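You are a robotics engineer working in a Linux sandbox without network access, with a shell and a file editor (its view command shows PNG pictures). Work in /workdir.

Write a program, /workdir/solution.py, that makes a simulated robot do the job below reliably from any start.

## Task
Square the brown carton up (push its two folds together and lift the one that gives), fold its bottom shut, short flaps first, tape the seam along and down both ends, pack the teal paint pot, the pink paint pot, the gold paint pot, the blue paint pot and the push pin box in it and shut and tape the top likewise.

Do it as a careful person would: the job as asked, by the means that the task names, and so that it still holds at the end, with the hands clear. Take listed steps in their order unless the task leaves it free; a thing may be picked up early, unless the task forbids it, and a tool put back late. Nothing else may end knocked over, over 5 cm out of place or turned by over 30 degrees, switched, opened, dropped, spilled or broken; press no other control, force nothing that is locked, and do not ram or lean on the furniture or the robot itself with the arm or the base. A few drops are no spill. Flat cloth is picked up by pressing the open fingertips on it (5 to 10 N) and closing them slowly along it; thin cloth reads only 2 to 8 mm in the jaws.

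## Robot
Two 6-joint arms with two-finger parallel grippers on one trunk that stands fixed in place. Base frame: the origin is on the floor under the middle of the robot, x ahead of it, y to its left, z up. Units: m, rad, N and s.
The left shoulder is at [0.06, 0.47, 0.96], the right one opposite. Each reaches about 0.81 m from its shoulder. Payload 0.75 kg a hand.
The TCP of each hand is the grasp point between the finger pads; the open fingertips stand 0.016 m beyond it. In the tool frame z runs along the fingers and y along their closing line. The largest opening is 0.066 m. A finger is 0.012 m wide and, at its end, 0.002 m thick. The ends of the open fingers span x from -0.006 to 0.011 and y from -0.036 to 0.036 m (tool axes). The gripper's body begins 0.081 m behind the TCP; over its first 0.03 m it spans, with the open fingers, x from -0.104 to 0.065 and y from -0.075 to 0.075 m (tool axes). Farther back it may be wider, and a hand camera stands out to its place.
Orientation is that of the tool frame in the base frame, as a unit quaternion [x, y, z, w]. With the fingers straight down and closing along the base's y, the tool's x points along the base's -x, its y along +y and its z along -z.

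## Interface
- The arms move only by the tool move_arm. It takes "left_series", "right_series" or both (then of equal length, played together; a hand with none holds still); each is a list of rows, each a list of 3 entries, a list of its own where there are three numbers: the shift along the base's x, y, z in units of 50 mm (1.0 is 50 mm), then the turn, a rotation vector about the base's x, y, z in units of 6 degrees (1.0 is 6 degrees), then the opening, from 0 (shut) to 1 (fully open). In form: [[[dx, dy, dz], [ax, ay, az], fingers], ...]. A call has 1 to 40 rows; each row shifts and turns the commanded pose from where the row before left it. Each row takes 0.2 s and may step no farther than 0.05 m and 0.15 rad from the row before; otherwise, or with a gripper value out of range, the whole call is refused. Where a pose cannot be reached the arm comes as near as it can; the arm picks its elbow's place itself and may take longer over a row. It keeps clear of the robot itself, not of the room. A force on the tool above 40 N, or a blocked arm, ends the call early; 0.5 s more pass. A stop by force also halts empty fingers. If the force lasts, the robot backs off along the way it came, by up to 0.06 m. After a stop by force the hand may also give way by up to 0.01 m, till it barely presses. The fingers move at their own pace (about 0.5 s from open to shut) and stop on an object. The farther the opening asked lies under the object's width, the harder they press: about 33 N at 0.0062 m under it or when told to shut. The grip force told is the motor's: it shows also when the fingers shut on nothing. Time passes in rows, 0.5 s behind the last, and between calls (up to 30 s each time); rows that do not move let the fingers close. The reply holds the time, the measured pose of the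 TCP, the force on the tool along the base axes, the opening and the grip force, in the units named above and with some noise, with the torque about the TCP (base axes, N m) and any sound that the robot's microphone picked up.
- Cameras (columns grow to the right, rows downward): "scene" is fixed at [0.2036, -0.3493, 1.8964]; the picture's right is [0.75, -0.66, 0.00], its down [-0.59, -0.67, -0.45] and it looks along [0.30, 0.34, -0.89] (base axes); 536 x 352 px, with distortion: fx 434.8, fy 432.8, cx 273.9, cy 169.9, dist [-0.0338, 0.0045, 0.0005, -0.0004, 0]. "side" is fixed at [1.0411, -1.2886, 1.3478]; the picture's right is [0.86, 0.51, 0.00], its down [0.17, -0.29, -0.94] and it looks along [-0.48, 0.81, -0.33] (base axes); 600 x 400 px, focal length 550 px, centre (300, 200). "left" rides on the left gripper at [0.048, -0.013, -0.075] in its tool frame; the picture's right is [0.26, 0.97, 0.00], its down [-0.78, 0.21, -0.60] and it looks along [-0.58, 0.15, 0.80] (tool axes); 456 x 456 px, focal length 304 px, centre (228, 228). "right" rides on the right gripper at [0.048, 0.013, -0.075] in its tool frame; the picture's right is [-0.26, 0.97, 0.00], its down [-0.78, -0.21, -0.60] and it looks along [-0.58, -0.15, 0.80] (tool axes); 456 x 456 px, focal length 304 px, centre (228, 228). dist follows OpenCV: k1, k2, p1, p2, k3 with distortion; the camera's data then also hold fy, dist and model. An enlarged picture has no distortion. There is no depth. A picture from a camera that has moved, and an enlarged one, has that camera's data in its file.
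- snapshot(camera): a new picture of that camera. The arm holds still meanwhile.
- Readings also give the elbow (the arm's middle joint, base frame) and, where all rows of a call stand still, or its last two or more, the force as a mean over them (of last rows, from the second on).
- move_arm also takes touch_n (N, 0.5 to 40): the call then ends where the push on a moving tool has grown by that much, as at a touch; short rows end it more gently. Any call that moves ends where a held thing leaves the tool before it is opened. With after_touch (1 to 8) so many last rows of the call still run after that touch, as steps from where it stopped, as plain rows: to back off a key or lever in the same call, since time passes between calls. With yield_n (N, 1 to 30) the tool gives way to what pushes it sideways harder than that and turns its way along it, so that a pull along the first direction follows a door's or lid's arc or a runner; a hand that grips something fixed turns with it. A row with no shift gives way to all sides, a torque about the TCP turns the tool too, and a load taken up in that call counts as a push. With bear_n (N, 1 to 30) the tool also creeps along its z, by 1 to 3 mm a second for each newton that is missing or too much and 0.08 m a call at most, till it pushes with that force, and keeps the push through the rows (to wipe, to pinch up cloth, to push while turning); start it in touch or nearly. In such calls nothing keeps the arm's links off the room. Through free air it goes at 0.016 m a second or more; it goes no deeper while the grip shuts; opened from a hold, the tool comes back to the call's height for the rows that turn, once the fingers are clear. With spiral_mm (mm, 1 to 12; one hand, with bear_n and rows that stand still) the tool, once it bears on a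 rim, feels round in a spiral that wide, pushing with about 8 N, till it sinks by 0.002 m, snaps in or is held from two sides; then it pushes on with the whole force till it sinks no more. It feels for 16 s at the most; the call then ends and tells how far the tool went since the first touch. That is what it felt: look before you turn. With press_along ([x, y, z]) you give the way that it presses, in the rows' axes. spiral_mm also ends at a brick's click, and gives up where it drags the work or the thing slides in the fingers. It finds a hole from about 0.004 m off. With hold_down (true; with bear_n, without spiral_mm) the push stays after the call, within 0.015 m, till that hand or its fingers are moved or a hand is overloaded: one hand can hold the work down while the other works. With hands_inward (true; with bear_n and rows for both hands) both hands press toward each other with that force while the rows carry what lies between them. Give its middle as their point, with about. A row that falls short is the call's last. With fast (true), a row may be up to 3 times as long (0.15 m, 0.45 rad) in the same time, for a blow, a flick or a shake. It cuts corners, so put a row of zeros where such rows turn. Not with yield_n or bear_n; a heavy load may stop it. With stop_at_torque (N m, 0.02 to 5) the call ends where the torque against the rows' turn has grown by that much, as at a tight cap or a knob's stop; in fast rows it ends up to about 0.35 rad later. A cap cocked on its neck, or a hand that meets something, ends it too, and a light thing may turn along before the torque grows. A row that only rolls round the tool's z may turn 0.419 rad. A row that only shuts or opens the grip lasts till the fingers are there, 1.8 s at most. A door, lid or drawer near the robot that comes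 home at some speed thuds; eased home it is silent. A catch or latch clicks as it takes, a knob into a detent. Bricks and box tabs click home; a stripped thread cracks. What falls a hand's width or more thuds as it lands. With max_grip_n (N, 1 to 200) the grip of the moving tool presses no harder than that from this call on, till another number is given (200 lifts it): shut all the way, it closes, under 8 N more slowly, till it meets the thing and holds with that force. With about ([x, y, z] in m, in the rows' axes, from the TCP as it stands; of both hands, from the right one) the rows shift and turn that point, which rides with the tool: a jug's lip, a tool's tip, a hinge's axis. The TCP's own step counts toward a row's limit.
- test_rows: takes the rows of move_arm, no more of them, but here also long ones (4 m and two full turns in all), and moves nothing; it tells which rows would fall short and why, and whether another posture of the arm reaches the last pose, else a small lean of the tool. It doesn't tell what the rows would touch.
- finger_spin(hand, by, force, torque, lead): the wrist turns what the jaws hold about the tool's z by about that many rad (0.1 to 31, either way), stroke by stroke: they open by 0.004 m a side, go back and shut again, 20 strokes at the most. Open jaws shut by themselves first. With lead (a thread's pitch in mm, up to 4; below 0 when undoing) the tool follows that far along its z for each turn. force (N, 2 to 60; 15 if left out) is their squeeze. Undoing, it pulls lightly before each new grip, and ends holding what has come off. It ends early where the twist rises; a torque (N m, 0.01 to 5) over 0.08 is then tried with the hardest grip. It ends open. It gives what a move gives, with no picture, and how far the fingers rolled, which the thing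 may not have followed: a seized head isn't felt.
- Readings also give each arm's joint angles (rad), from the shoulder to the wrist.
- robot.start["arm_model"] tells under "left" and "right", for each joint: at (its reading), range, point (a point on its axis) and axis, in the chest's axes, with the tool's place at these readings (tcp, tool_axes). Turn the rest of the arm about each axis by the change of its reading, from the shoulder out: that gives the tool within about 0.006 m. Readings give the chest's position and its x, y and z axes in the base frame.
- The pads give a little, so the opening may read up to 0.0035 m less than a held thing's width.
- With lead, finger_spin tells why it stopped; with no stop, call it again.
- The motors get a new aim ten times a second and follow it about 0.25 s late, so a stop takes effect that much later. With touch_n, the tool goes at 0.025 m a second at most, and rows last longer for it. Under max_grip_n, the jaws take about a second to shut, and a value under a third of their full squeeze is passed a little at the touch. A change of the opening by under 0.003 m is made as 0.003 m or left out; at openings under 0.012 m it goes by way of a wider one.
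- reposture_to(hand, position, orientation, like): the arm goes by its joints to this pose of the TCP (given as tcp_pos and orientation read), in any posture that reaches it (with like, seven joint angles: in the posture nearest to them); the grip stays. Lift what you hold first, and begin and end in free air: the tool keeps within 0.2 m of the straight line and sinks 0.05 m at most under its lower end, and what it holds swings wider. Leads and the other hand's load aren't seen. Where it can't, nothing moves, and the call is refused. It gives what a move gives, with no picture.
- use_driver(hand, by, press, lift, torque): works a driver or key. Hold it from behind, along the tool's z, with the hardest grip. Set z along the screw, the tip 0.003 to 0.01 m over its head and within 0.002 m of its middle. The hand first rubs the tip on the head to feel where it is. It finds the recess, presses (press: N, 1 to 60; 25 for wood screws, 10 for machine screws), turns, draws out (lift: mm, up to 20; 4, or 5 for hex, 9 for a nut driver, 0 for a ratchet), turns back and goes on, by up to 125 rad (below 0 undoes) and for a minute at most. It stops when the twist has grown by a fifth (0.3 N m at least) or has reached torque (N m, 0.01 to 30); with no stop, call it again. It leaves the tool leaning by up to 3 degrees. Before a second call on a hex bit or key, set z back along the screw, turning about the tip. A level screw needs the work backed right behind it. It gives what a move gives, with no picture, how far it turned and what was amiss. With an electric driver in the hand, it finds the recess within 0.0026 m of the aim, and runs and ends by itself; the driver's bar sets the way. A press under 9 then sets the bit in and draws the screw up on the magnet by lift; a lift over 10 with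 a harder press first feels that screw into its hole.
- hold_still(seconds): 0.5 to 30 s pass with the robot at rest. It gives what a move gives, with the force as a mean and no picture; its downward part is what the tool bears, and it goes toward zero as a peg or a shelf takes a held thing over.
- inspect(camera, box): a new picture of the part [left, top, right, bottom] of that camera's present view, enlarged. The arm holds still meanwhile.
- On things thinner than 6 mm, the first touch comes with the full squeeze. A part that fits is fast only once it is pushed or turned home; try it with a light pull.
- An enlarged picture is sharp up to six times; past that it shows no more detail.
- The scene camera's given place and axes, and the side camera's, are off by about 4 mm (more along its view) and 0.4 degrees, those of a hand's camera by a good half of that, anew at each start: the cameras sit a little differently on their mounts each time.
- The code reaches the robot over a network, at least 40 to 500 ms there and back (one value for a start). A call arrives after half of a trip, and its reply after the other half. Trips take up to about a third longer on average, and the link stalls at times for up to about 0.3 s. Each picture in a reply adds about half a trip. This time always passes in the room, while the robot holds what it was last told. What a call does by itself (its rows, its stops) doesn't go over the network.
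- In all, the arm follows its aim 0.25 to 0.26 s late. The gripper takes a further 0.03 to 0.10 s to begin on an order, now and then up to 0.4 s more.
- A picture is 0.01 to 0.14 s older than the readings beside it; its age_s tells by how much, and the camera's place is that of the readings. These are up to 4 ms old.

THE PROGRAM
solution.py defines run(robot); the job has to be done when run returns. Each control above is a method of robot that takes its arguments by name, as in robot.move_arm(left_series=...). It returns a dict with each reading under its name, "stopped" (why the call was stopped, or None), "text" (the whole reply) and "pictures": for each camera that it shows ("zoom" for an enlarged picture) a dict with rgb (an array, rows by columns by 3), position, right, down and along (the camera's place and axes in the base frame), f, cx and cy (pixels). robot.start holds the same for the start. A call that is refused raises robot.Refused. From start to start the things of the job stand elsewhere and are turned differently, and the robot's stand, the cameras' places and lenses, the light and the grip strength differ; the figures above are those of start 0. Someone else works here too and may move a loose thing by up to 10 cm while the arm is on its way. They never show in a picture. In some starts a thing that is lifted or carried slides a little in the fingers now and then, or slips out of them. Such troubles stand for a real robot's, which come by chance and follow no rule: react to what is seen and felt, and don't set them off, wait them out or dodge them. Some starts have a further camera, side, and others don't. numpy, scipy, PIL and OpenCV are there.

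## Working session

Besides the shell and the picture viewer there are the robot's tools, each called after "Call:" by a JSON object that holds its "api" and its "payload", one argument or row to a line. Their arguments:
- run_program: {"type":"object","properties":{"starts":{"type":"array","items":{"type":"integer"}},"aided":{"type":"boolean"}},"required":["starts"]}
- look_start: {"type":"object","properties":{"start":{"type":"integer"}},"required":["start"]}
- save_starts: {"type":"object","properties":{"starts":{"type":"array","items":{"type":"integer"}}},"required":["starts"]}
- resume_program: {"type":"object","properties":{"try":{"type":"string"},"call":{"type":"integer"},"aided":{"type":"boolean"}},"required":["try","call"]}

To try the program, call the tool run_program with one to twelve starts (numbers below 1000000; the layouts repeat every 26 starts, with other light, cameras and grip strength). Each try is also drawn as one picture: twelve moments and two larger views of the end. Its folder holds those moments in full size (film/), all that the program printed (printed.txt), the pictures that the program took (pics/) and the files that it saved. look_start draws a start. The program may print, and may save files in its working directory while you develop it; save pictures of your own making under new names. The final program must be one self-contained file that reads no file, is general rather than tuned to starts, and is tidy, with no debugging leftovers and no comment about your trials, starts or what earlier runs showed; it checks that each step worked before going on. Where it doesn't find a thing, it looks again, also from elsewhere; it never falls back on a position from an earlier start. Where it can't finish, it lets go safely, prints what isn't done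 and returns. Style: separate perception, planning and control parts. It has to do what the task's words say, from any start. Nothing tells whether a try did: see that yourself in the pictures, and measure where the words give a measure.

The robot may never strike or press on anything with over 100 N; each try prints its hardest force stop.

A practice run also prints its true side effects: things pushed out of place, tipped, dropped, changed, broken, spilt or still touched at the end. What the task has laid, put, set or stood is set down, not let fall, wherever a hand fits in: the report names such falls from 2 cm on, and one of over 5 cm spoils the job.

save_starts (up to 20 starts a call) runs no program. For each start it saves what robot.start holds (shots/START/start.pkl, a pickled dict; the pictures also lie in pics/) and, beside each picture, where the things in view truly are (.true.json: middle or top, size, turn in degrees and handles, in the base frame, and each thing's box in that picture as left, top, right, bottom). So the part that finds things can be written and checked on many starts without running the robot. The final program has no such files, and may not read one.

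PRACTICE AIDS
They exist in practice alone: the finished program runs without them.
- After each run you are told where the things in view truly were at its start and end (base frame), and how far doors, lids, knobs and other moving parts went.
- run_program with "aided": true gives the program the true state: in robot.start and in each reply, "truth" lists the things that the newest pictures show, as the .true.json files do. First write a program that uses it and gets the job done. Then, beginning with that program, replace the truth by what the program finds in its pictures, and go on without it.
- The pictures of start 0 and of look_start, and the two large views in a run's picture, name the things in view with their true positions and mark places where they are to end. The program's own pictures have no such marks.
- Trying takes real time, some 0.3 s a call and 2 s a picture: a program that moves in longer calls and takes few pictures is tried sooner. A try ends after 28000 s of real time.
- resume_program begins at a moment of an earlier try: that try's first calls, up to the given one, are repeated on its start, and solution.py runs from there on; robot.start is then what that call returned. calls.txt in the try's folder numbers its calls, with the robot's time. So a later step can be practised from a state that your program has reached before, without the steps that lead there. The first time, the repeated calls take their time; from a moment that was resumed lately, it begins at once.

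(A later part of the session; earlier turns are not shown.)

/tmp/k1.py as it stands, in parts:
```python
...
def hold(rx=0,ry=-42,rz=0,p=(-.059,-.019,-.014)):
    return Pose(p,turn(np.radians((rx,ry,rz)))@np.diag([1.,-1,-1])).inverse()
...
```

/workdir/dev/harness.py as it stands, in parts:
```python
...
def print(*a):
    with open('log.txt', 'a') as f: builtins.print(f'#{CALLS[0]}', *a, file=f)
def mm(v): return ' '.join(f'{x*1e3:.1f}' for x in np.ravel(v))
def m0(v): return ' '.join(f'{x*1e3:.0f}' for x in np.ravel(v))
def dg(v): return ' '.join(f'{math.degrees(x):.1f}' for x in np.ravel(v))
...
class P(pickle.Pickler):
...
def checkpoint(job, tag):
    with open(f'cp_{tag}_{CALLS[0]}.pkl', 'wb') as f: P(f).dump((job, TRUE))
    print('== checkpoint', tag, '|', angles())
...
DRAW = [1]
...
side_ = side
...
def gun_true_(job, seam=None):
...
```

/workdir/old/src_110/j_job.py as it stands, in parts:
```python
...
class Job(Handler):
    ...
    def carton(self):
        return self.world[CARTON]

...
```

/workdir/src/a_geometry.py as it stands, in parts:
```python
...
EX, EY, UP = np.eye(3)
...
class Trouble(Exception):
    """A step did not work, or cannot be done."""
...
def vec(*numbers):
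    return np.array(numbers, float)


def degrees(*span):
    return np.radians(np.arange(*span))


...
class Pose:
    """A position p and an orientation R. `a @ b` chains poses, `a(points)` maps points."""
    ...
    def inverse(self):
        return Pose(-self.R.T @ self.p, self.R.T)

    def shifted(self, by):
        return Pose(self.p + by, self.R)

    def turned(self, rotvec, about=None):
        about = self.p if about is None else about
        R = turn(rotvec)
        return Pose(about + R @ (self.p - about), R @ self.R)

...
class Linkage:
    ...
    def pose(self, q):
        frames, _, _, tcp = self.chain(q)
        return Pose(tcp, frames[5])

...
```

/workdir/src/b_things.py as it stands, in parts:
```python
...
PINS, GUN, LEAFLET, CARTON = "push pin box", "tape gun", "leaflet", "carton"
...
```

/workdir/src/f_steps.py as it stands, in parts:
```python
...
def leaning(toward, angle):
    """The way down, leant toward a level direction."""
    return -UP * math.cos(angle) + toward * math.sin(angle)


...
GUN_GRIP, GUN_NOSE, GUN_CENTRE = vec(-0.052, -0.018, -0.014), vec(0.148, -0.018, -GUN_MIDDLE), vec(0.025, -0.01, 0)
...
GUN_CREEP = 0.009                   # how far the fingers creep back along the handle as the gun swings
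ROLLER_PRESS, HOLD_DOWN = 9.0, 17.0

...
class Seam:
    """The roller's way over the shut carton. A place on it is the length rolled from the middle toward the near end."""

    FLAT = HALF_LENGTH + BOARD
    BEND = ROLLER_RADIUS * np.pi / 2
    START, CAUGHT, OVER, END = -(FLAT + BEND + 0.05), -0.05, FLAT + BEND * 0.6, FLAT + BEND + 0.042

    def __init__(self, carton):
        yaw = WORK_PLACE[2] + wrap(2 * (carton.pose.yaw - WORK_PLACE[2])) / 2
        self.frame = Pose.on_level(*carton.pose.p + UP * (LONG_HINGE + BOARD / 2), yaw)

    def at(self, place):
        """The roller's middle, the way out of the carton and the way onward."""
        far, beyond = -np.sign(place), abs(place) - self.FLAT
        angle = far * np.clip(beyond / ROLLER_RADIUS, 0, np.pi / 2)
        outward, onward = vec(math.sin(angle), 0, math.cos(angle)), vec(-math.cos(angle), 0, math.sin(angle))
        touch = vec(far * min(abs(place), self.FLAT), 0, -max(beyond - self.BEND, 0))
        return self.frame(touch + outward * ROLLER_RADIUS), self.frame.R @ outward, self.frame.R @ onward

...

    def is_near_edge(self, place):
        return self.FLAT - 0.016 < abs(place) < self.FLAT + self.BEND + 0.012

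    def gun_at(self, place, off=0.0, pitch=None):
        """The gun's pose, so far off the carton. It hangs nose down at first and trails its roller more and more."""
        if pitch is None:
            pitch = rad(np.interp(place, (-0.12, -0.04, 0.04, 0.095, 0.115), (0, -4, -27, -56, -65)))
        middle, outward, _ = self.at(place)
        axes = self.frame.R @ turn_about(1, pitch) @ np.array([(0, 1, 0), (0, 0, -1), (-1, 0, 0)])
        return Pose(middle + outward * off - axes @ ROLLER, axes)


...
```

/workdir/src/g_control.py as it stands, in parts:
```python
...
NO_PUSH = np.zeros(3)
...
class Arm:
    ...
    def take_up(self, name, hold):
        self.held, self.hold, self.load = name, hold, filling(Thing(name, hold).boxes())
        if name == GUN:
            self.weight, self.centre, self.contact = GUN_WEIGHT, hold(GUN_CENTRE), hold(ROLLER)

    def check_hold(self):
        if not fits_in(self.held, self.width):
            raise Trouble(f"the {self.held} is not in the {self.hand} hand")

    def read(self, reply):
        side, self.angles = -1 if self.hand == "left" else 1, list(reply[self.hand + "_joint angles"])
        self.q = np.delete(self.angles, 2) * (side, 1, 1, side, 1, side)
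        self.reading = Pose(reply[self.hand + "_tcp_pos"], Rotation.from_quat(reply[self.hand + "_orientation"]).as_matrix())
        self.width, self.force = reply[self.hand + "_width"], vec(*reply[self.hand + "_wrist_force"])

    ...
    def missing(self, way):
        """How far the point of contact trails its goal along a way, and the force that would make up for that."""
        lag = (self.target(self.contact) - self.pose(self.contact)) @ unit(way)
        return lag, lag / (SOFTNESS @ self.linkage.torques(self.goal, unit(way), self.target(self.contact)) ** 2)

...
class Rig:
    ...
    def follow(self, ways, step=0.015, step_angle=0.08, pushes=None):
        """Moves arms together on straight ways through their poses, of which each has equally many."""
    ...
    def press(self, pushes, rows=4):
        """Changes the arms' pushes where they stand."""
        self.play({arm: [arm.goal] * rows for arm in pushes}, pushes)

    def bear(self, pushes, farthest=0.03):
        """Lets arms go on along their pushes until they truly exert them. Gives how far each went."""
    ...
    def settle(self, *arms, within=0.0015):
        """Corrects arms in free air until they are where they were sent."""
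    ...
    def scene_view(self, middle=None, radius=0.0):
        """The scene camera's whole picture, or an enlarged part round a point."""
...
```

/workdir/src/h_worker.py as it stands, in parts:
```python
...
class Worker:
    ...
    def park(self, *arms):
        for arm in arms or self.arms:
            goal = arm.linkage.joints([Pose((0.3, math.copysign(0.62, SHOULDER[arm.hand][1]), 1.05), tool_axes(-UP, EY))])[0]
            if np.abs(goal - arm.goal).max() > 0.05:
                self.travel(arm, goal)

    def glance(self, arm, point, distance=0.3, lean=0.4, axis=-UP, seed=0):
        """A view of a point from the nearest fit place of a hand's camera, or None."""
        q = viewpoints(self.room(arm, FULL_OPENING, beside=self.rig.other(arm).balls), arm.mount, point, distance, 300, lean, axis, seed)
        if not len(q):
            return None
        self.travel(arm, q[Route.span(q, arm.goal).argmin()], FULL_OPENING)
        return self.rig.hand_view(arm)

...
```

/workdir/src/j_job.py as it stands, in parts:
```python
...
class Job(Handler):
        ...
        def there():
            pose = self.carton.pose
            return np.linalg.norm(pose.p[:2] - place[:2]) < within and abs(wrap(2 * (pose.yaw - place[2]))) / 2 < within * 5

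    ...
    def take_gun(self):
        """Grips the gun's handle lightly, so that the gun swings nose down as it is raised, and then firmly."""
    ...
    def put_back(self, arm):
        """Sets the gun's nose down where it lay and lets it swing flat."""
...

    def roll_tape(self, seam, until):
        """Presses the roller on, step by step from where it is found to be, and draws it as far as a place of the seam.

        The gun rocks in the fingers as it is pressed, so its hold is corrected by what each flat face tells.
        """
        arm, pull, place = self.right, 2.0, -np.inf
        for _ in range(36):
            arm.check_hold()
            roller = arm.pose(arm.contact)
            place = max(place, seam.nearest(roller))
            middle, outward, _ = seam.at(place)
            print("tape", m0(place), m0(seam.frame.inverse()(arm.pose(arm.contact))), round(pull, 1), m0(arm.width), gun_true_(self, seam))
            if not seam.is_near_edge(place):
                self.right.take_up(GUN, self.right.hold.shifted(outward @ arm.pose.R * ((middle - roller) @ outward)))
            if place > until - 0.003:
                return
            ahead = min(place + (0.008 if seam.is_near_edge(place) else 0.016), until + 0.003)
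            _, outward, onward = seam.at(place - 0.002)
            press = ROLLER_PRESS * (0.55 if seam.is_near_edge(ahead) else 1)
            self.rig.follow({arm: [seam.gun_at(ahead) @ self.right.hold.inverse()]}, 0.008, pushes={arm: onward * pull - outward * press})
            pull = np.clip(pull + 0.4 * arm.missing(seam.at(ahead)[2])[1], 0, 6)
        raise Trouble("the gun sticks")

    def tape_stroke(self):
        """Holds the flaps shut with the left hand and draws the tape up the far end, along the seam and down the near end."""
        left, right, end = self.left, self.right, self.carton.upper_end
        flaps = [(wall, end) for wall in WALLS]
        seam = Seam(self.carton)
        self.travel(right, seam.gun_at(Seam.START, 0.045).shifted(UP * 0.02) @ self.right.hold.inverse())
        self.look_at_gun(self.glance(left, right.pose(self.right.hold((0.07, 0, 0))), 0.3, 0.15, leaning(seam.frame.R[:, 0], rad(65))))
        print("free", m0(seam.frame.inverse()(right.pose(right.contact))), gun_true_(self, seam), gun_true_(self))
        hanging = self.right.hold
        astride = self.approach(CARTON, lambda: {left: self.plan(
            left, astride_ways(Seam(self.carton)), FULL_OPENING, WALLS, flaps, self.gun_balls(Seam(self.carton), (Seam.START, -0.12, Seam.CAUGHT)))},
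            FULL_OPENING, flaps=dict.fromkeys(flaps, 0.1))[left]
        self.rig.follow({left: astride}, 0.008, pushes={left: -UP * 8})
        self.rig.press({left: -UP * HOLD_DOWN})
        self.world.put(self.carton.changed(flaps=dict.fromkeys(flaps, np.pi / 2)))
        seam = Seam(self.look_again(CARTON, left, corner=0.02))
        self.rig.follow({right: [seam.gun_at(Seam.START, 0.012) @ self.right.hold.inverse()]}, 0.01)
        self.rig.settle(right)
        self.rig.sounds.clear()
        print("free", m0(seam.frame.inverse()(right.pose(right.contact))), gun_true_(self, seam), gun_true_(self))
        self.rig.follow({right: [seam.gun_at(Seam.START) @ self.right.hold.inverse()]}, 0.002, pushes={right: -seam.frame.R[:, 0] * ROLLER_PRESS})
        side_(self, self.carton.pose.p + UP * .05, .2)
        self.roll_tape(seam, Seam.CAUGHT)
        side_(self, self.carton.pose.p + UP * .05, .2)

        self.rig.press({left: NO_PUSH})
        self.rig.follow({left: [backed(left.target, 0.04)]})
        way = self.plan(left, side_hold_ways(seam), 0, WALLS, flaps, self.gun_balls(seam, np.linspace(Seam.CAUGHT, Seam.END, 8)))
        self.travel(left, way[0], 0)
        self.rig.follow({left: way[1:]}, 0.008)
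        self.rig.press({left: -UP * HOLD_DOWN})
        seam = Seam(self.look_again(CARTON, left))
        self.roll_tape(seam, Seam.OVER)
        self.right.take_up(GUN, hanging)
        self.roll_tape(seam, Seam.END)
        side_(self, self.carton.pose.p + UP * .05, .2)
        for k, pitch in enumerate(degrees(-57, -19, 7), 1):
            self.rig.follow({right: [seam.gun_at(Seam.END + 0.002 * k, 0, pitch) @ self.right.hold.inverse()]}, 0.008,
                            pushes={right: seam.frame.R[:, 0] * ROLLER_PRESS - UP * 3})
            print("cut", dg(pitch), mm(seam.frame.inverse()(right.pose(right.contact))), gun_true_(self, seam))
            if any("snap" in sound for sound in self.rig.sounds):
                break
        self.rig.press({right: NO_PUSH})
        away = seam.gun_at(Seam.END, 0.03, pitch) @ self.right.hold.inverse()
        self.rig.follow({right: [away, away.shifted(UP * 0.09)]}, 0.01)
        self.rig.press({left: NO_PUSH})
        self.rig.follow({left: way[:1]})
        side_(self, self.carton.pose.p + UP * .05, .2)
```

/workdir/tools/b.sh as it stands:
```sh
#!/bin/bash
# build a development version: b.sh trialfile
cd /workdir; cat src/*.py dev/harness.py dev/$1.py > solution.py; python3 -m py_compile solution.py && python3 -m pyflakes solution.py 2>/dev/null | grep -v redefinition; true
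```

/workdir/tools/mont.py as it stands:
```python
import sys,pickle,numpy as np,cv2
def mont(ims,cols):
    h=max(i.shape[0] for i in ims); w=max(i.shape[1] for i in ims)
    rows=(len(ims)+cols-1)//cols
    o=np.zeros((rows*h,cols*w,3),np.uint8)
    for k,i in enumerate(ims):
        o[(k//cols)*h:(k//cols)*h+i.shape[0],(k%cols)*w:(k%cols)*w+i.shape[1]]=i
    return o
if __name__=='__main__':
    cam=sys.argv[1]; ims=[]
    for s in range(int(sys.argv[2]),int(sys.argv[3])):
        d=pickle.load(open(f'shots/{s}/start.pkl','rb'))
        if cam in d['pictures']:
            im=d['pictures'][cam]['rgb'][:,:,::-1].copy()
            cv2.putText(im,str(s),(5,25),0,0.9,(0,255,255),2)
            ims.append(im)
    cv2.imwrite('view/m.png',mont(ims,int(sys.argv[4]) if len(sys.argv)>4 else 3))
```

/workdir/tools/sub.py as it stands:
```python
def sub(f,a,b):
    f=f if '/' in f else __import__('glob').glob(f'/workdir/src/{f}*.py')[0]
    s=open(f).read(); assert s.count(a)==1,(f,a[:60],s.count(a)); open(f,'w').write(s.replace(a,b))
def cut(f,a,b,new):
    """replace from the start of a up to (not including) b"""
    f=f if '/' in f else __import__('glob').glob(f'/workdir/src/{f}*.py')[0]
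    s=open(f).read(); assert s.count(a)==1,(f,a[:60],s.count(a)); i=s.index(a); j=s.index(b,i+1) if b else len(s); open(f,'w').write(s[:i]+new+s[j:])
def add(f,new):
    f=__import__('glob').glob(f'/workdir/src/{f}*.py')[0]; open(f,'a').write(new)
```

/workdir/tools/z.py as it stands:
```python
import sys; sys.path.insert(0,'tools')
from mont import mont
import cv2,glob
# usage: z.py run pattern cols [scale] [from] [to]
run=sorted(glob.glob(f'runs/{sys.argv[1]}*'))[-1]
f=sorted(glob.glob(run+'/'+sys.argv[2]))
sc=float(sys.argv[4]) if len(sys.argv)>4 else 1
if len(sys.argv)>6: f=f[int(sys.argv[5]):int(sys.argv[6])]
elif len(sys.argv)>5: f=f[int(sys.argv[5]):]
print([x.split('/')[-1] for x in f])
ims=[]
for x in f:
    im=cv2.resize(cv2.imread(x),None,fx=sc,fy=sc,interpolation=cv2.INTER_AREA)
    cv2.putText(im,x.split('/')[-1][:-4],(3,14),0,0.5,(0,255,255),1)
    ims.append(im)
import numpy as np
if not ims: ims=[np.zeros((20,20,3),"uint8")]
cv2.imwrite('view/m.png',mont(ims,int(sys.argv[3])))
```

```bash
cd /workdir; PYTHONPATH=tools python3 - <<'EOF'
from sub import *
sub('f','''    START, CAUGHT, OVER, END = -(FLAT + BEND + 0.05), -0.05, FLAT + BEND * 0.6, FLAT + BEND + 0.042
''','''    WALL = FLAT + BEND
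    START, CAUGHT, END = -WALL - 0.05, -0.05, WALL + 0.05
''')
cut('f','    def is_near_edge','    def gun_at','')
sub('f','(0, -4, -27, -56, -65)','(0, -4, -27, -56, -66)')
sub('f','''ROLLER_PRESS,''','''GUN_DROOP = Pose().turned(-UP * rad(5), GUN_GRIP)       # how it sinks in the fingers when it is held nearly level
ROLLER_PRESS,''')
cut('j','    def roll_tape(','    def tape_stroke','''    def set_roller(self, seam, place, hold, by_way_of=()):
        """Leads the free roller, with the gun lying in the hand as given, by some places to another, and presses it on."""
        arm = self.right
        arm.take_up(GUN, hold)
        self.rig.follow({arm: [seam.gun_at(each, 0.009) @ hold.inverse() for each in (*by_way_of, place - 0.003)]}, 0.008, pushes={arm: NO_PUSH})
        self.rig.settle(arm, within=0.003)
        print("free", m0(seam.frame.inverse()(arm.pose(arm.contact))), gun_true_(self, seam))
        self.rig.follow({arm: [seam.gun_at(place) @ hold.inverse()]}, 0.002, pushes={arm: -seam.at(place)[1] * ROLLER_PRESS})

    def roll_tape(self, seam, start, end):
        """Draws the pressed roller over a face of the carton, step by step from where it is found to be.

        The gun rocks in the fingers as it is pressed, so its hold is corrected by where the face lies.
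        """
        arm, pull, place = self.right, 1.0, start
        _, outward, onward = seam.at(start)
        for _ in range(20):
            arm.check_hold()
            gone = arm.pose(arm.contact) - seam.at(start)[0]
            place = max(place, start + gone @ onward)
            print("tape", m0(place), m0(seam.frame.inverse()(arm.pose(arm.contact))), round(pull, 1), m0(arm.width), gun_true_(self, seam))
            arm.take_up(GUN, arm.hold.shifted(-outward @ arm.pose.R * (gone @ outward)))
            if place > end - 0.004:
                return
            self.rig.follow({arm: [seam.gun_at(min(place + 0.016, end)) @ arm.hold.inverse()]}, 0.008,
                            pushes={arm: onward * pull - outward * ROLLER_PRESS})
            pull = np.clip(pull + 0.4 * arm.missing(onward)[1], 0, 6)
        raise Trouble("the gun sticks")

    def round_edge(self, seam, edge, hold):
        """Takes the roller round one of the two edges, just clear of it."""
        self.rig.press({self.right: NO_PUSH})
        self.set_roller(seam, edge + Seam.BEND / 2 + 0.008, hold, edge + Seam.BEND * vec(-0.5, 0, 0.5))

''')
cut('j','''        self.rig.follow({right: [seam.gun_at(Seam.START, 0.012)''','''        self.rig.press({left: NO_PUSH})
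        self.rig.follow({left: [backed''','''        self.set_roller(seam, Seam.START, hanging)
        self.roll_tape(seam, Seam.START, -Seam.WALL - 0.006)
        self.round_edge(seam, -Seam.FLAT - Seam.BEND / 2, hanging)
        self.roll_tape(seam, -Seam.FLAT + 0.008, Seam.CAUGHT)

''')
cut('j','''        self.roll_tape(seam, Seam.OVER)''','''        self.rig.press({right: NO_PUSH})
        away''','''        self.roll_tape(seam, Seam.CAUGHT, Seam.FLAT - 0.014)
        self.round_edge(seam, Seam.FLAT + Seam.BEND / 2, hanging @ GUN_DROOP)
        self.roll_tape(seam, Seam.WALL + 0.008, Seam.END)
        side_(self, self.carton.pose.p + UP * .05, .2)
        self.rig.sounds.clear()
        for k, pitch in enumerate(degrees(-58, -19, 7), 1):
            self.rig.follow({right: [seam.gun_at(Seam.END + 0.005 * k, 0, pitch) @ self.right.hold.inverse()]}, 0.008,
                            pushes={right: seam.frame.R[:, 0] * ROLLER_PRESS - UP * 4})
            print("cut", dg(pitch), mm(seam.frame.inverse()(right.pose(right.contact))), gun_true_(self, seam))
            if any("snap" in sound for sound in self.rig.sounds):
                break
''')
s=open('src/j_job.py').read()
open('src/j_job.py','w').write(s)
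EOF
cat > dev/t6.py <<'EOF'
RESUME=('111_start4','folded')
def trial(job):
    DRAW[0]=0
    job.take_gun(); checkpoint(job,'gun'); job.tape_stroke(); checkpoint(job,'taped')
    job.put_back(job.right); checkpoint(job,'returned')
    seam=Seam(job.carton); views=[]
    for arm,s in ((job.left,-1),(job.right,1)):
        views.append(job.glance(arm,seam.frame((s*0.09,0,-0.02)),0.3,0.1,leaning(-s*seam.frame.R[:,0],rad(50))))
        job.park(arm)
    views.append(job.rig.scene_view(job.carton.pose.p,0.2))
    with open('tapeviews.pkl','wb') as f: P(f).dump((views,job.carton))
EOF
tools/b.sh t6
cat > tools/tl.sh <<'EOF'
#!/bin/bash
# tape log of the last (or given) run
d=$(ls -d /workdir/runs/$1* | tail -1)
grep -h "tape -\?[0-9]\|cut\|heard\|free\|rouble\|Error\|checkpoint" $d/log.txt | sed 's/ *heard: / /; s/ C [0-9].*//' | cut -c1-110 | awk '{if ($2=="rip" && NF==2) printf "r "; else print}'
EOF
chmod +x tools/tl.sh
```

```text
(no output)
```

Call:
{"api": "resume_program", "payload": {
  "try": "111_start4",
  "call": 726,
  "aided": true
}}

```text
start 4: the program ran to its end; ended at 1730 s after 55 calls; force stops 0; side effects: kit carton back top is still touched; kit carton front top is still touched; kit gun is still touched; picture: runs/112_start4/film.png
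truly, at the start (base frame, m): brown carton middle [0.463, 0.092, 0.742], turned -93.0 degrees; teal paint pot middle [0.59, 0.215, 0.76], turned -79.0 degrees; brown carton inside top [0.421, 0.095, 0.818], turned -93.0 degrees; pink paint pot middle [0.61, 0.322, 0.76], turned -102.0 degrees; gold paint pot middle [0.499, -0.312, 0.76], turned -84.0 degrees; blue paint pot middle [0.743, -0.344, 0.76], turned -105.0 degrees; push pin box middle [0.463, 0.29, 0.757], turned -90.0 degrees; brown carton left bottom flap middle [0.382, 0.127, 0.748], turned to 0.0 degrees (shut 90.0, open 0.0); brown carton back bottom flap middle [0.369, -0.053, 0.751], turned to 0.0 degrees (shut 90.0, open 0.0); brown carton front bottom flap middle [0.377, 0.097, 0.742], turned to 0.0 degrees (shut 90.0, open 0.0); brown carton left wall middle [0.464, 0.123, 0.748], turned to 2.0 degrees (shut 90.0, open 0.0); brown carton back wall middle [0.455, -0.057, 0.751], turned to 178.0 degrees (shut 90.0, open 0.0); brown carton left top flap middle [0.547, 0.118, 0.748], turned to 0.0 degrees (shut 90.0, open 0.0); brown carton front top flap middle [0.549, 0.088, 0.742], turned to 0.0 degrees (shut 90.0, open 0.0); brown carton back top flap middle [0.542, -0.062, 0.751], turned to 0.0 degrees (shut 90.0, open 0.0)
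truly, at the end (base frame, m): brown carton middle [0.371, -0.116, 0.79], turned 145.0 degrees; teal paint pot middle [0.327, -0.038, 0.767], turned 39.0 degrees; pink paint pot middle [0.459, -0.126, 0.767], turned 154.0 degrees; gold paint pot middle [0.497, -0.069, 0.767], turned -132.0 degrees; blue paint pot middle [0.368, 0.024, 0.767], turned -23.0 degrees; push pin box middle [0.406, -0.056, 0.764], turned 13.0 degrees; brown carton right top flap middle [0.357, -0.012, 0.834], turned to 90.0 degrees (shut 90.0, open 0.0); brown carton back top flap middle [0.434, -0.019, 0.838], turned to 90.3 degrees (shut 90.0, open 0.0); brown carton front top flap middle [0.392, -0.084, 0.838], turned to 90.3 degrees (shut 90.0, open 0.0); brown carton right wall middle [0.325, 0.009, 0.79], turned to 88.5 degrees (shut 90.0, open 0.0); red tape gun middle [0.531, -0.136, 0.901], turned -34.0 degrees; brown carton back wall middle [0.456, 0.012, 0.79], turned to 91.5 degrees (shut 90.0, open 0.0); brown carton left top flap middle [0.469, -0.092, 0.834], turned to 90.0 degrees (shut 90.0, open 0.0); brown carton left wall middle [0.501, -0.113, 0.79], turned to 88.5 degrees (shut 90.0, open 0.0); carton leaflet middle [0.768, -0.025, 0.873], turned -88.0 degrees
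truly, parts that move: brown carton left bottom flap turns from 90 (shut) to 0 (open) degrees: 0 at the start, 0 to 89.7 on the way, 89.7 at the end; brown carton back bottom flap turns from 90 (shut) to 0 (open) degrees: 0 at the start, 0 to 90.1 on the way, 90.1 at the end; brown carton front bottom flap turns from 90 (shut) to 0 (open) degrees: 0 at the start, 0 to 90 on the way, 90 at the end; brown carton left wall turns from 90 (shut) to 0 (open) degrees: 2 at the start, 2 to 88.6 on the way, 88.5 at the end; brown carton back wall turns from 90 (shut) to 0 (open) degrees: 178 at the start, 91.4 to 178 on the way, 91.5 at the end; brown carton left top flap turns from 90 (shut) to 0 (open) degrees: 0 at the start, -0.9 to 128.8 on the way, 90 at the end; brown carton front top flap turns from 90 (shut) to 0 (open) degrees: 0 at the start, -18.4 to 90.3 on the way, 90.3 at the end; brown carton back top flap turns from 90 (shut) to 0 (open) degrees: 0 at the start, -18.3 to 90.3 on the way, 90.3 at the end
```

```bash
cd /workdir; tools/tl.sh; python3 tools/z.py 112 'pics/*.png' 3 0.8 -3
```

```text
#738 == checkpoint gun | TRUE bB=90 bT=51 fT=53 lT=88 lW=89 rT=88 rW=89
#743 free 169 -3 -29 | T -168 0 -26 psi -0
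#754 free 127 -1 -53 | T -125 -4 -49 psi 1
#755 rip, snap, rip 
#755 tape -177 101 1 -51 1.0 22 | T -118 -7 -51 psi -3
#756 snap, rip 
#756 tape -161 117 -2 -33 0.9 23 | T -121 -5 -34 psi -6
r #757 tape -145 120 -1 -18 1.0 23 | T -117 -4 -18 psi -6
#758 tape -133 119 -1 -6 1.0 23 | T -119 -5 -6 psi -6
#760 free 103 -1 21 | T -119 -6 22 psi -5
#761 tape -100 103 -12 -5 1.0 22 | T -117 9 -4 psi -5
r #762 tape -100 103 -16 -9 2.4 22 | T -119 11 -25 psi -7
r #763 tape -100 101 -15 -5 3.8 22 | T -120 11 -42 psi -8
#764 snap, rip 
#764 tape -100 100 -14 -3 5.2 22 | T -120 9 -57 psi -9
r #765 tape -98 98 -14 -3 6.0 23 | T -118 10 -72 psi -9
r #766 tape -96 96 -14 -3 6.0 23 | T -119 10 -88 psi -10
#767 tape -94 94 -6 11 6.0 23 | T -118 9 -88 psi -10
#768 tape -94 94 -6 12 6.0 23 | T -118 8 -88 psi -10
#769 tape -93 93 -6 12 6.0 23 | T -118 8 -88 psi -10
#770 tape -93 93 -5 11 6.0 23 | T -119 7 -88 psi -10
#771 tape -93 93 -4 12 6.0 23 | T -121 7 -87 psi -11
#772 tape -93 93 -5 12 6.0 23 | T -118 7 -88 psi -10
#773 tape -93 93 -5 12 6.0 23 | T -118 7 -88 psi -10
#774 tape -93 93 -5 12 6.0 23 | T -118 7 -88 psi -10
#775 tape -93 94 -5 12 6.0 23 | T -118 7 -88 psi -10
#776 tape -93 93 -4 12 6.0 23 | T -118 7 -88 psi -10
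#777 tape -93 93 -4 12 6.0 23 | T -118 7 -87 psi -10
#778 tape -93 93 -4 12 6.0 23 | T -118 7 -87 psi -10
#779 tape -93 93 -4 12 6.0 23 | T -118 7 -87 psi -10
#780 tape -93 93 -4 12 6.0 23 | T -118 7 -87 psi -10
    job.take_gun(); checkpoint(job,'gun'); job.tape_stroke(); checkpoint(job,'taped')
    raise Trouble("the gun sticks")
<run_path>.Trouble: the gun sticks
['820_zoom.png', '825_left.png', '826_zoom.png']
```

View /workdir/view/m.png

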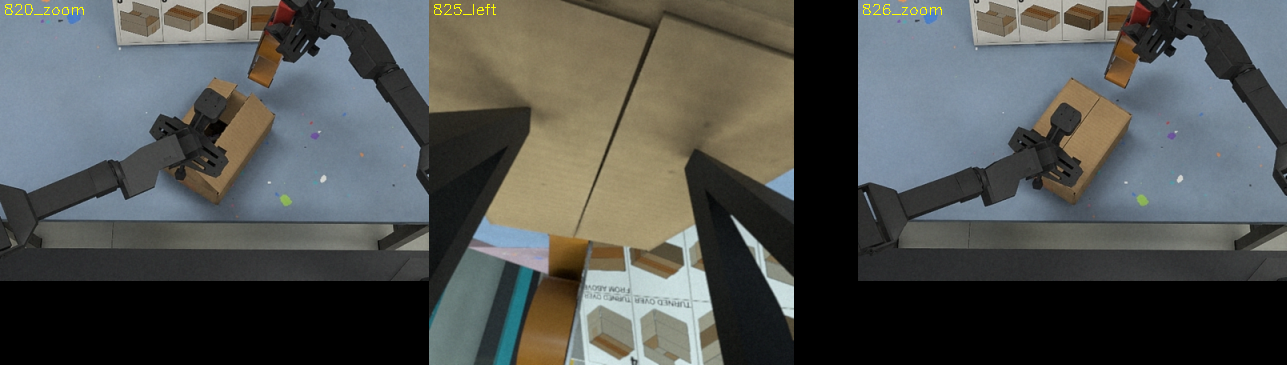

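```bash
cd /workdir; PYTHONPATH=tools python3 - <<'EOF'
from sub import *
sub('f','START, CAUGHT, END = -WALL - 0.05, -0.05, WALL + 0.05','START, CAUGHT, END = -WALL - 0.055, -0.05, WALL + 0.052')
sub('f','(-0.12, -0.04, 0.04, 0.095, 0.115), (0, -4, -27, -56, -66)','(-0.12, -0.04, 0.04, 0.095, 0.13, 0.165), (0, -4, -27, -56, -74, -65)')
cut('j','    def set_roller(','    def roll_tape','''    def set_roller(self, seam, place, by_way_of):
        """Leads the roller, just clear of the carton, by some places to another, and presses it on there."""
        arm, outward = self.right, seam.at(place)[1]
        self.rig.press({arm: NO_PUSH})
        self.rig.follow({arm: [seam.gun_at(each, 0.008) @ arm.hold.inverse() for each in by_way_of]}, 0.008)
        print("free", m0(seam.frame.inverse()(arm.pose(arm.contact))), gun_true_(self, seam))
        self.rig.follow({arm: [seam.gun_at(place) @ arm.hold.inverse()]}, 0.003, pushes={arm: -outward * ROLLER_PRESS})

''')
cut('j','    def round_edge(','    def tape_stroke','')
cut('j','''        self.set_roller(seam, Seam.START, hanging)''','''        self.rig.press({left: NO_PUSH})
        self.rig.follow({left: [backed''','''        self.set_roller(seam, Seam.START, [Seam.START - 0.008])
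        self.roll_tape(seam, Seam.START, -Seam.WALL - 0.006)
        self.set_roller(seam, 0.012 - Seam.FLAT, np.linspace(-Seam.WALL, 0.008 - Seam.FLAT, 4))
        self.roll_tape(seam, 0.012 - Seam.FLAT, Seam.CAUGHT)

''')
sub('j','''        self.round_edge(seam, Seam.FLAT + Seam.BEND / 2, hanging @ GUN_DROOP)
''','''        self.set_roller(seam, Seam.WALL + 0.008, np.linspace(Seam.FLAT - 0.005, Seam.WALL + 0.005, 4))
        print("free", m0(seam.frame.inverse()(right.pose(right.contact))), gun_true_(self, seam))
        self.rig.bear({right: right.push}, 0.04)
        right.take_up(GUN, hanging @ GUN_DROOP)
''')
EOF
sed -i "s/RESUME=.*/RESUME=('112_start4','gun')/; s/job.take_gun(); checkpoint(job,'gun'); //" dev/t6.py; tools/b.sh t6
```

```text
(no output)
```

Call:
{"api": "resume_program", "payload": {
  "try": "112_start4",
  "call": 738,
  "aided": true
}}

```text
start 4: the program ran to its end; ended at 1843 s after 78 calls; force stops 0; side effects: none; picture: runs/113_start4/film.png
truly, at the start (base frame, m): brown carton middle [0.463, 0.092, 0.742], turned -93.0 degrees; teal paint pot middle [0.59, 0.215, 0.76], turned -79.0 degrees; brown carton inside top [0.421, 0.095, 0.818], turned -93.0 degrees; pink paint pot middle [0.61, 0.322, 0.76], turned -102.0 degrees; gold paint pot middle [0.499, -0.312, 0.76], turned -84.0 degrees; blue paint pot middle [0.743, -0.344, 0.76], turned -105.0 degrees; push pin box middle [0.463, 0.29, 0.757], turned -90.0 degrees; brown carton left bottom flap middle [0.382, 0.127, 0.748], turned to 0.0 degrees (shut 90.0, open 0.0); brown carton back bottom flap middle [0.369, -0.053, 0.751], turned to 0.0 degrees (shut 90.0, open 0.0); brown carton front bottom flap middle [0.377, 0.097, 0.742], turned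 to 0.0 degrees (shut 90.0, open 0.0); brown carton left wall middle [0.464, 0.123, 0.748], turned to 2.0 degrees (shut 90.0, open 0.0); brown carton back wall middle [0.455, -0.057, 0.751], turned to 178.0 degrees (shut 90.0, open 0.0); brown carton left top flap middle [0.547, 0.118, 0.748], turned to 0.0 degrees (shut 90.0, open 0.0); brown carton front top flap middle [0.549, 0.088, 0.742], turned to 0.0 degrees (shut 90.0, open 0.0); brown carton back top flap middle [0.542, -0.062, 0.751], turned to 0.0 degrees (shut 90.0, open 0.0)
truly, at the end (base frame, m): brown carton middle [0.371, -0.116, 0.79], turned 145.0 degrees; red tape gun middle [0.519, -0.476, 0.769], turned 15.0 degrees
truly, parts that move: brown carton left bottom flap turns from 90 (shut) to 0 (open) degrees: 0 at the start, 0 to 89.8 on the way, 89.7 at the end; brown carton back bottom flap turns from 90 (shut) to 0 (open) degrees: 0 at the start, 0 to 90.1 on the way, 90 at the end; brown carton front bottom flap turns from 90 (shut) to 0 (open) degrees: 0 at the start, 0 to 90 on the way, 90 at the end; brown carton left wall turns from 90 (shut) to 0 (open) degrees: 2 at the start, 2 to 88.7 on the way, 88.6 at the end; brown carton back wall turns from 90 (shut) to 0 (open) degrees: 178 at the start, 91.3 to 178 on the way, 91.4 at the end; brown carton left top flap turns from 90 (shut) to 0 (open) degrees: 0 at the start, 0 to 90 on the way, 90 at the end; brown carton front top flap turns from 90 (shut) to 0 (open) degrees: 0 at the start, 0 to 90.3 on the way, 90.2 at the end; brown carton back top flap turns from 90 (shut) to 0 (open) degrees: 0 at the start, 0 to 90.3 on the way, 90.3 at the end
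```

```bash
cd /workdir; tools/tl.sh; python3 tools/z.py 113 'pics/*.png' 3 0.8 -3
```

```text
#743 free 170 -4 -30 | T -168 -2 -29 psi -0
#756 free 129 -1 -68 | T -130 -1 -66 psi -0
r #757 tape -182 100 -0 -60 1.0 22 | T -119 -5 -64 psi -4
#758 rip, snap, rip 
#758 tape -169 118 -1 -42 1.4 23 | T -119 -5 -46 psi -6
r #759 tape -157 120 -1 -30 2.1 23 | T -117 -4 -33 psi -5
#760 tape -143 121 1 -16 2.4 23 | T -121 -8 -20 psi -6
r #761 tape -135 120 1 -7 2.6 23 | T -119 -7 -11 psi -6
#763 free 102 -0 16 | T -97 -6 12 psi -6
r #764 tape -96 103 4 14 1.0 22 | T -94 -3 11 psi -6
r #765 tape -82 82 -0 12 1.1 22 | T -73 4 11 psi -6
r #766 tape -67 67 -1 12 1.2 22 | T -60 6 12 psi -7
r #767 tape -54 54 -0 13 1.4 22 | T -44 6 12 psi -7
#768 tape -52 52 -1 11 1.6 22 | T -45 6 11 psi -8
#776 tape -48 48 -2 12 1.0 22 | T -39 7 12 psi -7
r #777 tape -33 33 0 13 1.1 22 | T -24 5 11 psi -10
r #778 tape -17 17 0 12 1.0 22 | T -9 6 12 psi -14
r #779 tape -5 5 2 13 1.3 22 | T 4 6 12 psi -20
#780 tape 8 -8 1 11 1.6 22 | T 14 6 12 psi -24
r #781 tape 22 -22 1 12 1.7 22 | T 26 7 12 psi -28
r #782 tape 38 -38 1 13 1.7 22 | T 41 8 12 psi -32
r #783 tape 54 -54 1 11 1.8 22 | T 57 8 13 psi -41
r #784 tape 70 -70 -1 11 1.8 23 | T 71 10 13 psi -50
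#785 tape 86 -86 -1 10 1.7 23 | T 85 10 13 psi -59
r #786 tape 95 -95 -1 10 1.7 23 | T 94 12 11 psi -63
#788 free -128 -2 -3 | T 141 9 -43 psi -68
#789 snap, rip, snap, rip 
#789 free -107 -4 -11 | T 123 11 -54 psi -67
#792 tape 181 -120 -5 -54 1.0 22 | T 123 17 -58 psi -66
#794 cut -58.0 -110.8 -9.1 -67.8 | T 125 44 -76 psi -55
#795 snap 
#795 cut -51.0 -108.9 -10.0 -73.9 | T 126 44 -80 psi -48
#800 == checkpoint taped | TRUE bB=90 bT=90 fT=90 lB=90 lT=90 lW=89 rT=90 rW=89
#809 == checkpoint returned | TRUE bB=90 bT=90 fT=90 lB=90 lT=90 lW=89 rT=90 rW=89
['888_left.png', '891_right.png', '893_zoom.png']
```

View /workdir/view/m.png

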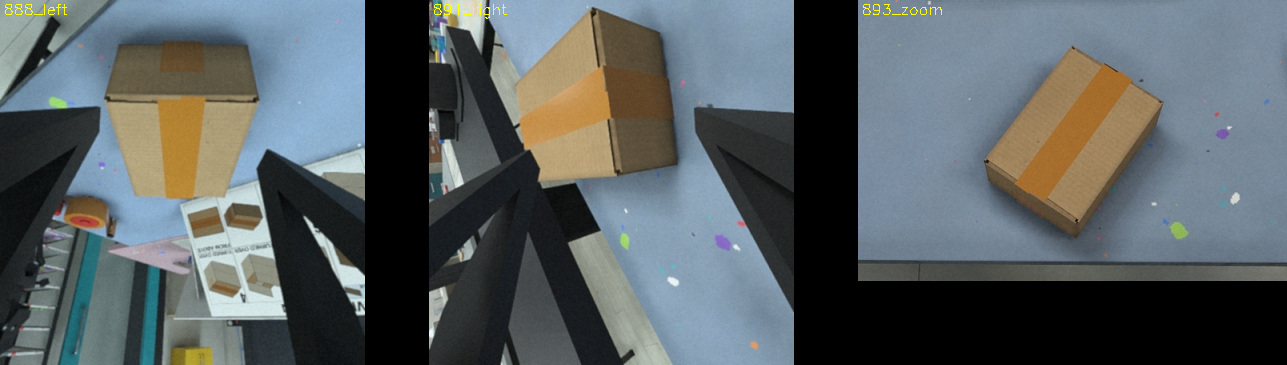

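```bash
cd /workdir; PYTHONPATH=tools python3 - <<'EOF'
from sub import *
sub('f','(-0.12, -0.04, 0.04, 0.095, 0.13, 0.165), (0, -4, -27, -56, -74, -65)','(-0.12, -0.04, 0.04, 0.095, 0.125), (0, -4, -27, -54, -66)')
sub('f','WALL + 0.052','WALL + 0.048')
cut('j','''        self.set_roller(seam, Seam.WALL + 0.008''','''        self.roll_tape(seam, Seam.WALL + 0.008''','''        right.take_up(GUN, hanging @ GUN_DROOP)
        self.set_roller(seam, Seam.WALL + 0.008, np.linspace(Seam.FLAT - 0.008, Seam.WALL + 0.004, 5))
''')
sub('j','''        self.rig.press({arm: NO_PUSH})
        self.rig.follow({arm: [seam.gun_at(each, 0.008) @ arm.hold.inverse() for each in by_way_of]}, 0.008)
''','''        first, *rest = (seam.gun_at(each, 0.008) @ arm.hold.inverse() for each in by_way_of)
        self.rig.follow({arm: [first]}, 0.004, pushes={arm: NO_PUSH})
        print("free", m0(seam.frame.inverse()(arm.pose(arm.contact))), gun_true_(self, seam))
        self.rig.follow({arm: rest or [first]}, 0.008)
''')
sub('j','''degrees(-58, -19, 7), 1):
            self.rig.follow({right: [seam.gun_at(Seam.END + 0.005 * k, 0, pitch) @ self.right.hold.inverse()]}, 0.008,
                            pushes={right: seam.frame.R[:, 0] * ROLLER_PRESS - UP * 4})''','''degrees(-52, -30, 5), 1):
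            self.rig.follow({right: [seam.gun_at(Seam.END + 0.004 * k, 0.001 * k, pitch) @ self.right.hold.inverse()]}, 0.008,
                            pushes={right: seam.frame.R[:, 0] * 7 - UP * 3})''')
EOF
tools/b.sh t6
```

```text
(no output)
```

Call:
{"api": "resume_program", "payload": {
  "try": "112_start4",
  "call": 738,
  "aided": true
}}

```text
start 4: the program ran to its end; ended at 1777 s after 69 calls; force stops 0; side effects: kit carton back top is still touched; kit gun is still touched; picture: runs/114_start4/film.png
truly, at the start (base frame, m): brown carton middle [0.463, 0.092, 0.742], turned -93.0 degrees; teal paint pot middle [0.59, 0.215, 0.76], turned -79.0 degrees; brown carton inside top [0.421, 0.095, 0.818], turned -93.0 degrees; pink paint pot middle [0.61, 0.322, 0.76], turned -102.0 degrees; gold paint pot middle [0.499, -0.312, 0.76], turned -84.0 degrees; blue paint pot middle [0.743, -0.344, 0.76], turned -105.0 degrees; push pin box middle [0.463, 0.29, 0.757], turned -90.0 degrees; brown carton left bottom flap middle [0.382, 0.127, 0.748], turned to 0.0 degrees (shut 90.0, open 0.0); brown carton back bottom flap middle [0.369, -0.053, 0.751], turned to 0.0 degrees (shut 90.0, open 0.0); brown carton front bottom flap middle [0.377, 0.097, 0.742], turned to 0.0 degrees (shut 90.0, open 0.0); brown carton left wall middle [0.464, 0.123, 0.748], turned to 2.0 degrees (shut 90.0, open 0.0); brown carton back wall middle [0.455, -0.057, 0.751], turned to 178.0 degrees (shut 90.0, open 0.0); brown carton left top flap middle [0.547, 0.118, 0.748], turned to 0.0 degrees (shut 90.0, open 0.0); brown carton front top flap middle [0.549, 0.088, 0.742], turned to 0.0 degrees (shut 90.0, open 0.0); brown carton back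 top flap middle [0.542, -0.062, 0.751], turned to 0.0 degrees (shut 90.0, open 0.0)
truly, at the end (base frame, m): brown carton middle [0.371, -0.116, 0.79], turned 145.0 degrees; brown carton back top flap middle [0.434, -0.019, 0.838], turned to 90.3 degrees (shut 90.0, open 0.0); brown carton back wall middle [0.456, 0.012, 0.79], turned to 91.4 degrees (shut 90.0, open 0.0); red tape gun middle [0.212, 0.088, 0.919], turned -39.0 degrees; brown carton right top flap middle [0.357, -0.012, 0.834], turned to 90.0 degrees (shut 90.0, open 0.0); brown carton left top flap middle [0.469, -0.092, 0.834], turned to 90.0 degrees (shut 90.0, open 0.0); brown carton front top flap middle [0.393, -0.084, 0.838], turned to 90.1 degrees (shut 90.0, open 0.0); brown carton right wall middle [0.326, 0.01, 0.79], turned to 88.6 degrees (shut 90.0, open 0.0); brown carton left wall middle [0.501, -0.113, 0.79], turned to 88.6 degrees (shut 90.0, open 0.0); carton leaflet middle [0.768, -0.025, 0.873], turned -88.0 degrees
truly, parts that move: brown carton left bottom flap turns from 90 (shut) to 0 (open) degrees: 0 at the start, 0 to 89.8 on the way, 89.8 at the end; brown carton back bottom flap turns from 90 (shut) to 0 (open) degrees: 0 at the start, 0 to 90.1 on the way, 90.1 at the end; brown carton front bottom flap turns from 90 (shut) to 0 (open) degrees: 0 at the start, 0 to 90 on the way, 90 at the end; brown carton left wall turns from 90 (shut) to 0 (open) degrees: 2 at the start, 2 to 88.6 on the way, 88.6 at the end; brown carton back wall turns from 90 (shut) to 0 (open) degrees: 178 at the start, 91.4 to 178 on the way, 91.4 at the end; brown carton left top flap turns from 90 (shut) to 0 (open) degrees: 0 at the start, 0 to 90 on the way, 90 at the end; brown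 carton front top flap turns from 90 (shut) to 0 (open) degrees: 0 at the start, 0 to 90.3 on the way, 90.1 at the end; brown carton back top flap turns from 90 (shut) to 0 (open) degrees: 0 at the start, 0 to 90.3 on the way, 90.3 at the end
```

```bash
cd /workdir; tools/tl.sh; python3 tools/z.py 114 'pics/*.png' 3 0.8 -3
```

```text
#743 free 170 -2 -35 | T -168 2 -30 psi -0
#755 free 130 -2 -67 | T -128 2 -62 psi 0
#756 free 130 -1 -66 | T -127 2 -62 psi 1
r #757 tape -182 102 -1 -60 1.0 22 | T -119 -2 -60 psi -4
#758 rip, snap, rip 
#758 tape -171 118 -3 -44 1.8 23 | T -117 -0 -44 psi -4
r #759 tape -158 120 0 -31 2.2 23 | T -117 -6 -30 psi -5
r #760 tape -143 120 1 -16 2.4 23 | T -120 -8 -16 psi -6
#761 tape -134 120 1 -7 2.5 23 | T -121 -7 -7 psi -6
#762 free 131 0 0 | T -123 -4 1 psi -5
#763 free 101 -1 16 | T -94 -4 16 psi -5
r #764 tape -96 102 3 10 1.0 22 | T -91 0 11 psi -5
r #765 tape -80 80 -1 12 0.9 22 | T -69 2 11 psi -5
#766 tape -66 66 1 12 1.1 22 | T -55 4 11 psi -6
r #767 tape -50 50 -1 12 1.1 22 | T -38 4 11 psi -6
#774 tape -50 50 -2 12 1.0 22 | T -37 5 11 psi -6
r #775 tape -36 36 0 12 1.2 22 | T -22 4 12 psi -8
r #776 tape -22 22 -0 12 1.3 22 | T -10 5 11 psi -12
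r #777 tape -7 7 2 14 1.4 22 | T 5 3 11 psi -17
#778 tape 10 -10 1 12 1.4 22 | T 16 7 13 psi -23
r #779 tape 23 -23 2 12 1.6 22 | T 31 6 12 psi -28
r #780 tape 36 -36 2 12 1.8 22 | T 43 6 12 psi -32
r #781 tape 52 -52 1 12 1.8 22 | T 55 9 13 psi -39
r #782 tape 69 -69 -1 11 1.8 22 | T 73 10 12 psi -46
#783 tape 84 -84 -0 9 1.8 23 | T 84 12 14 psi -56
r #784 tape 92 -92 -0 10 2.0 23 | T 91 12 12 psi -62
#785 free -99 0 22 | T 94 7 34 psi -60
#786 free -128 -1 -4 | T 126 9 9 psi -69
#787 tape 135 -116 -1 -3 1.0 22 | T 116 11 5 psi -69
#788 tape 135 -120 5 -3 3.7 22 | T 116 10 6 psi -70
#789 tape 136 -124 4 -9 5.5 22 | T 117 11 3 psi -71
#790 tape 144 -123 3 -17 6.0 22 | T 117 11 4 psi -73
#791 tape 151 -123 2 -24 6.0 22 | T 117 12 5 psi -76
#792 tape 157 -122 2 -30 6.0 22 | T 118 13 4 psi -78
#793 tape 158 -120 3 -31 6.0 22 | T 117 13 5 psi -79
#794 tape 158 -120 3 -31 6.0 22 | T 118 13 3 psi -79
#795 tape 158 -120 3 -31 6.0 22 | T 118 13 3 psi -79
#796 tape 158 -120 3 -31 6.0 22 | T 118 12 3 psi -79
#797 tape 158 -120 3 -31 6.0 22 | T 117 12 4 psi -79
#798 tape 158 -120 3 -31 6.0 22 | T 117 12 4 psi -79
#799 tape 158 -120 3 -31 6.0 22 | T 117 12 4 psi -79
#800 tape 159 -120 2 -32 6.0 22 | T 117 12 4 psi -79
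#801 tape 159 -121 3 -31 6.0 22 | T 118 13 3 psi -79
#802 tape 159 -120 2 -31 6.0 22 | T 119 12 3 psi -79
#803 tape 159 -121 2 -31 6.0 22 | T 119 12 3 psi -79
#804 tape 159 -120 2 -31 6.0 22 | T 119 12 3 psi -79
#805 tape 159 -120 2 -31 6.0 22 | T 119 12 3 psi -79
#806 tape 159 -120 2 -31 6.0 22 | T 118 11 3 psi -79
    job.tape_stroke(); checkpoint(job,'taped')
    raise Trouble("the gun sticks")
<run_path>.Trouble: the gun sticks
['830_zoom.png', '849_left.png', '850_zoom.png']
```

View /workdir/view/m.png

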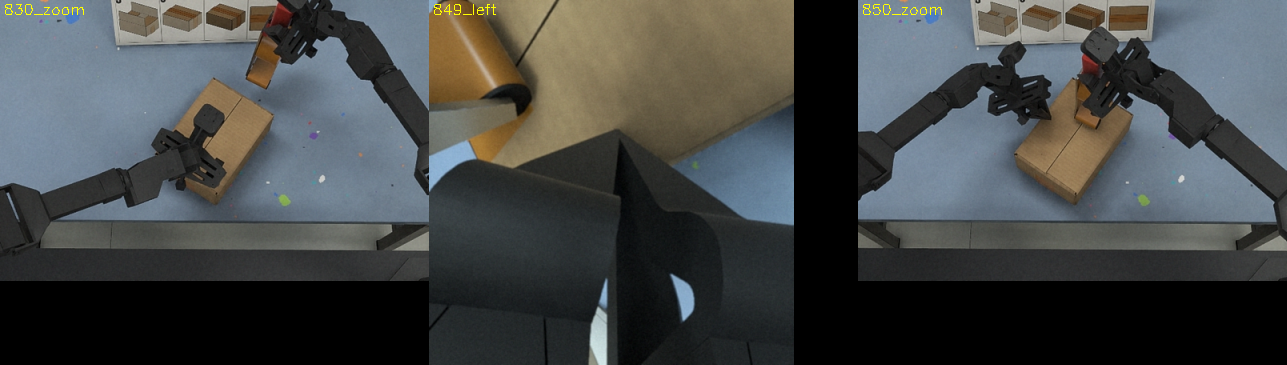

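```bash
cd /workdir; PYTHONPATH=tools python3 - <<'EOF'
from sub import *
sub('j','Seam.CAUGHT, Seam.FLAT - 0.014)','Seam.CAUGHT, Seam.FLAT - 0.006)')
sub('j','self.set_roller(seam, Seam.WALL + 0.008, np.linspace(Seam.FLAT - 0.008, Seam.WALL + 0.004, 5))','self.set_roller(seam, Seam.WALL + 0.022, np.linspace(Seam.FLAT, Seam.WALL + 0.02, 5))')
sub('j','self.roll_tape(seam, Seam.WALL + 0.008, Seam.END)','self.roll_tape(seam, Seam.WALL + 0.022, Seam.END)')
sub('f','WALL + 0.048','WALL + 0.054')
sub('j','for _ in range(20):','for _ in range(int((end - start) / 0.008) + 3):')
EOF
tools/b.sh t6
```

```text
(no output)
```

Call:
{"api": "resume_program", "payload": {
  "try": "112_start4",
  "call": 738,
  "aided": true
}}

```text
start 4: the program ran to its end; ended at 1817 s after 71 calls; force stops 0; side effects: none; picture: runs/115_start4/film.png
truly, at the start (base frame, m): brown carton middle [0.463, 0.092, 0.742], turned -93.0 degrees; teal paint pot middle [0.59, 0.215, 0.76], turned -79.0 degrees; brown carton inside top [0.421, 0.095, 0.818], turned -93.0 degrees; pink paint pot middle [0.61, 0.322, 0.76], turned -102.0 degrees; gold paint pot middle [0.499, -0.312, 0.76], turned -84.0 degrees; blue paint pot middle [0.743, -0.344, 0.76], turned -105.0 degrees; push pin box middle [0.463, 0.29, 0.757], turned -90.0 degrees; brown carton left bottom flap middle [0.382, 0.127, 0.748], turned to 0.0 degrees (shut 90.0, open 0.0); brown carton back bottom flap middle [0.369, -0.053, 0.751], turned to 0.0 degrees (shut 90.0, open 0.0); brown carton front bottom flap middle [0.377, 0.097, 0.742], turned to 0.0 degrees (shut 90.0, open 0.0); brown carton left wall middle [0.464, 0.123, 0.748], turned to 2.0 degrees (shut 90.0, open 0.0); brown carton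 back wall middle [0.455, -0.057, 0.751], turned to 178.0 degrees (shut 90.0, open 0.0); brown carton left top flap middle [0.547, 0.118, 0.748], turned to 0.0 degrees (shut 90.0, open 0.0); brown carton front top flap middle [0.549, 0.088, 0.742], turned to 0.0 degrees (shut 90.0, open 0.0); brown carton back top flap middle [0.542, -0.062, 0.751], turned to 0.0 degrees (shut 90.0, open 0.0)
truly, at the end (base frame, m): brown carton middle [0.371, -0.116, 0.79], turned 145.0 degrees; red tape gun middle [0.527, -0.469, 0.769], turned 15.0 degrees
truly, parts that move: brown carton left bottom flap turns from 90 (shut) to 0 (open) degrees: 0 at the start, 0 to 89.8 on the way, 89.7 at the end; brown carton back bottom flap turns from 90 (shut) to 0 (open) degrees: 0 at the start, 0 to 90.1 on the way, 90 at the end; brown carton front bottom flap turns from 90 (shut) to 0 (open) degrees: 0 at the start, 0 to 90 on the way, 90 at the end; brown carton left wall turns from 90 (shut) to 0 (open) degrees: 2 at the start, 2 to 88.6 on the way, 88.6 at the end; brown carton back wall turns from 90 (shut) to 0 (open) degrees: 178 at the start, 91.4 to 178 on the way, 91.4 at the end; brown carton left top flap turns from 90 (shut) to 0 (open) degrees: 0 at the start, 0 to 90 on the way, 90 at the end; brown carton front top flap turns from 90 (shut) to 0 (open) degrees: 0 at the start, 0 to 90.3 on the way, 90.2 at the end; brown carton back top flap turns from 90 (shut) to 0 (open) degrees: 0 at the start, 0 to 90.3 on the way, 90.3 at the end
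```

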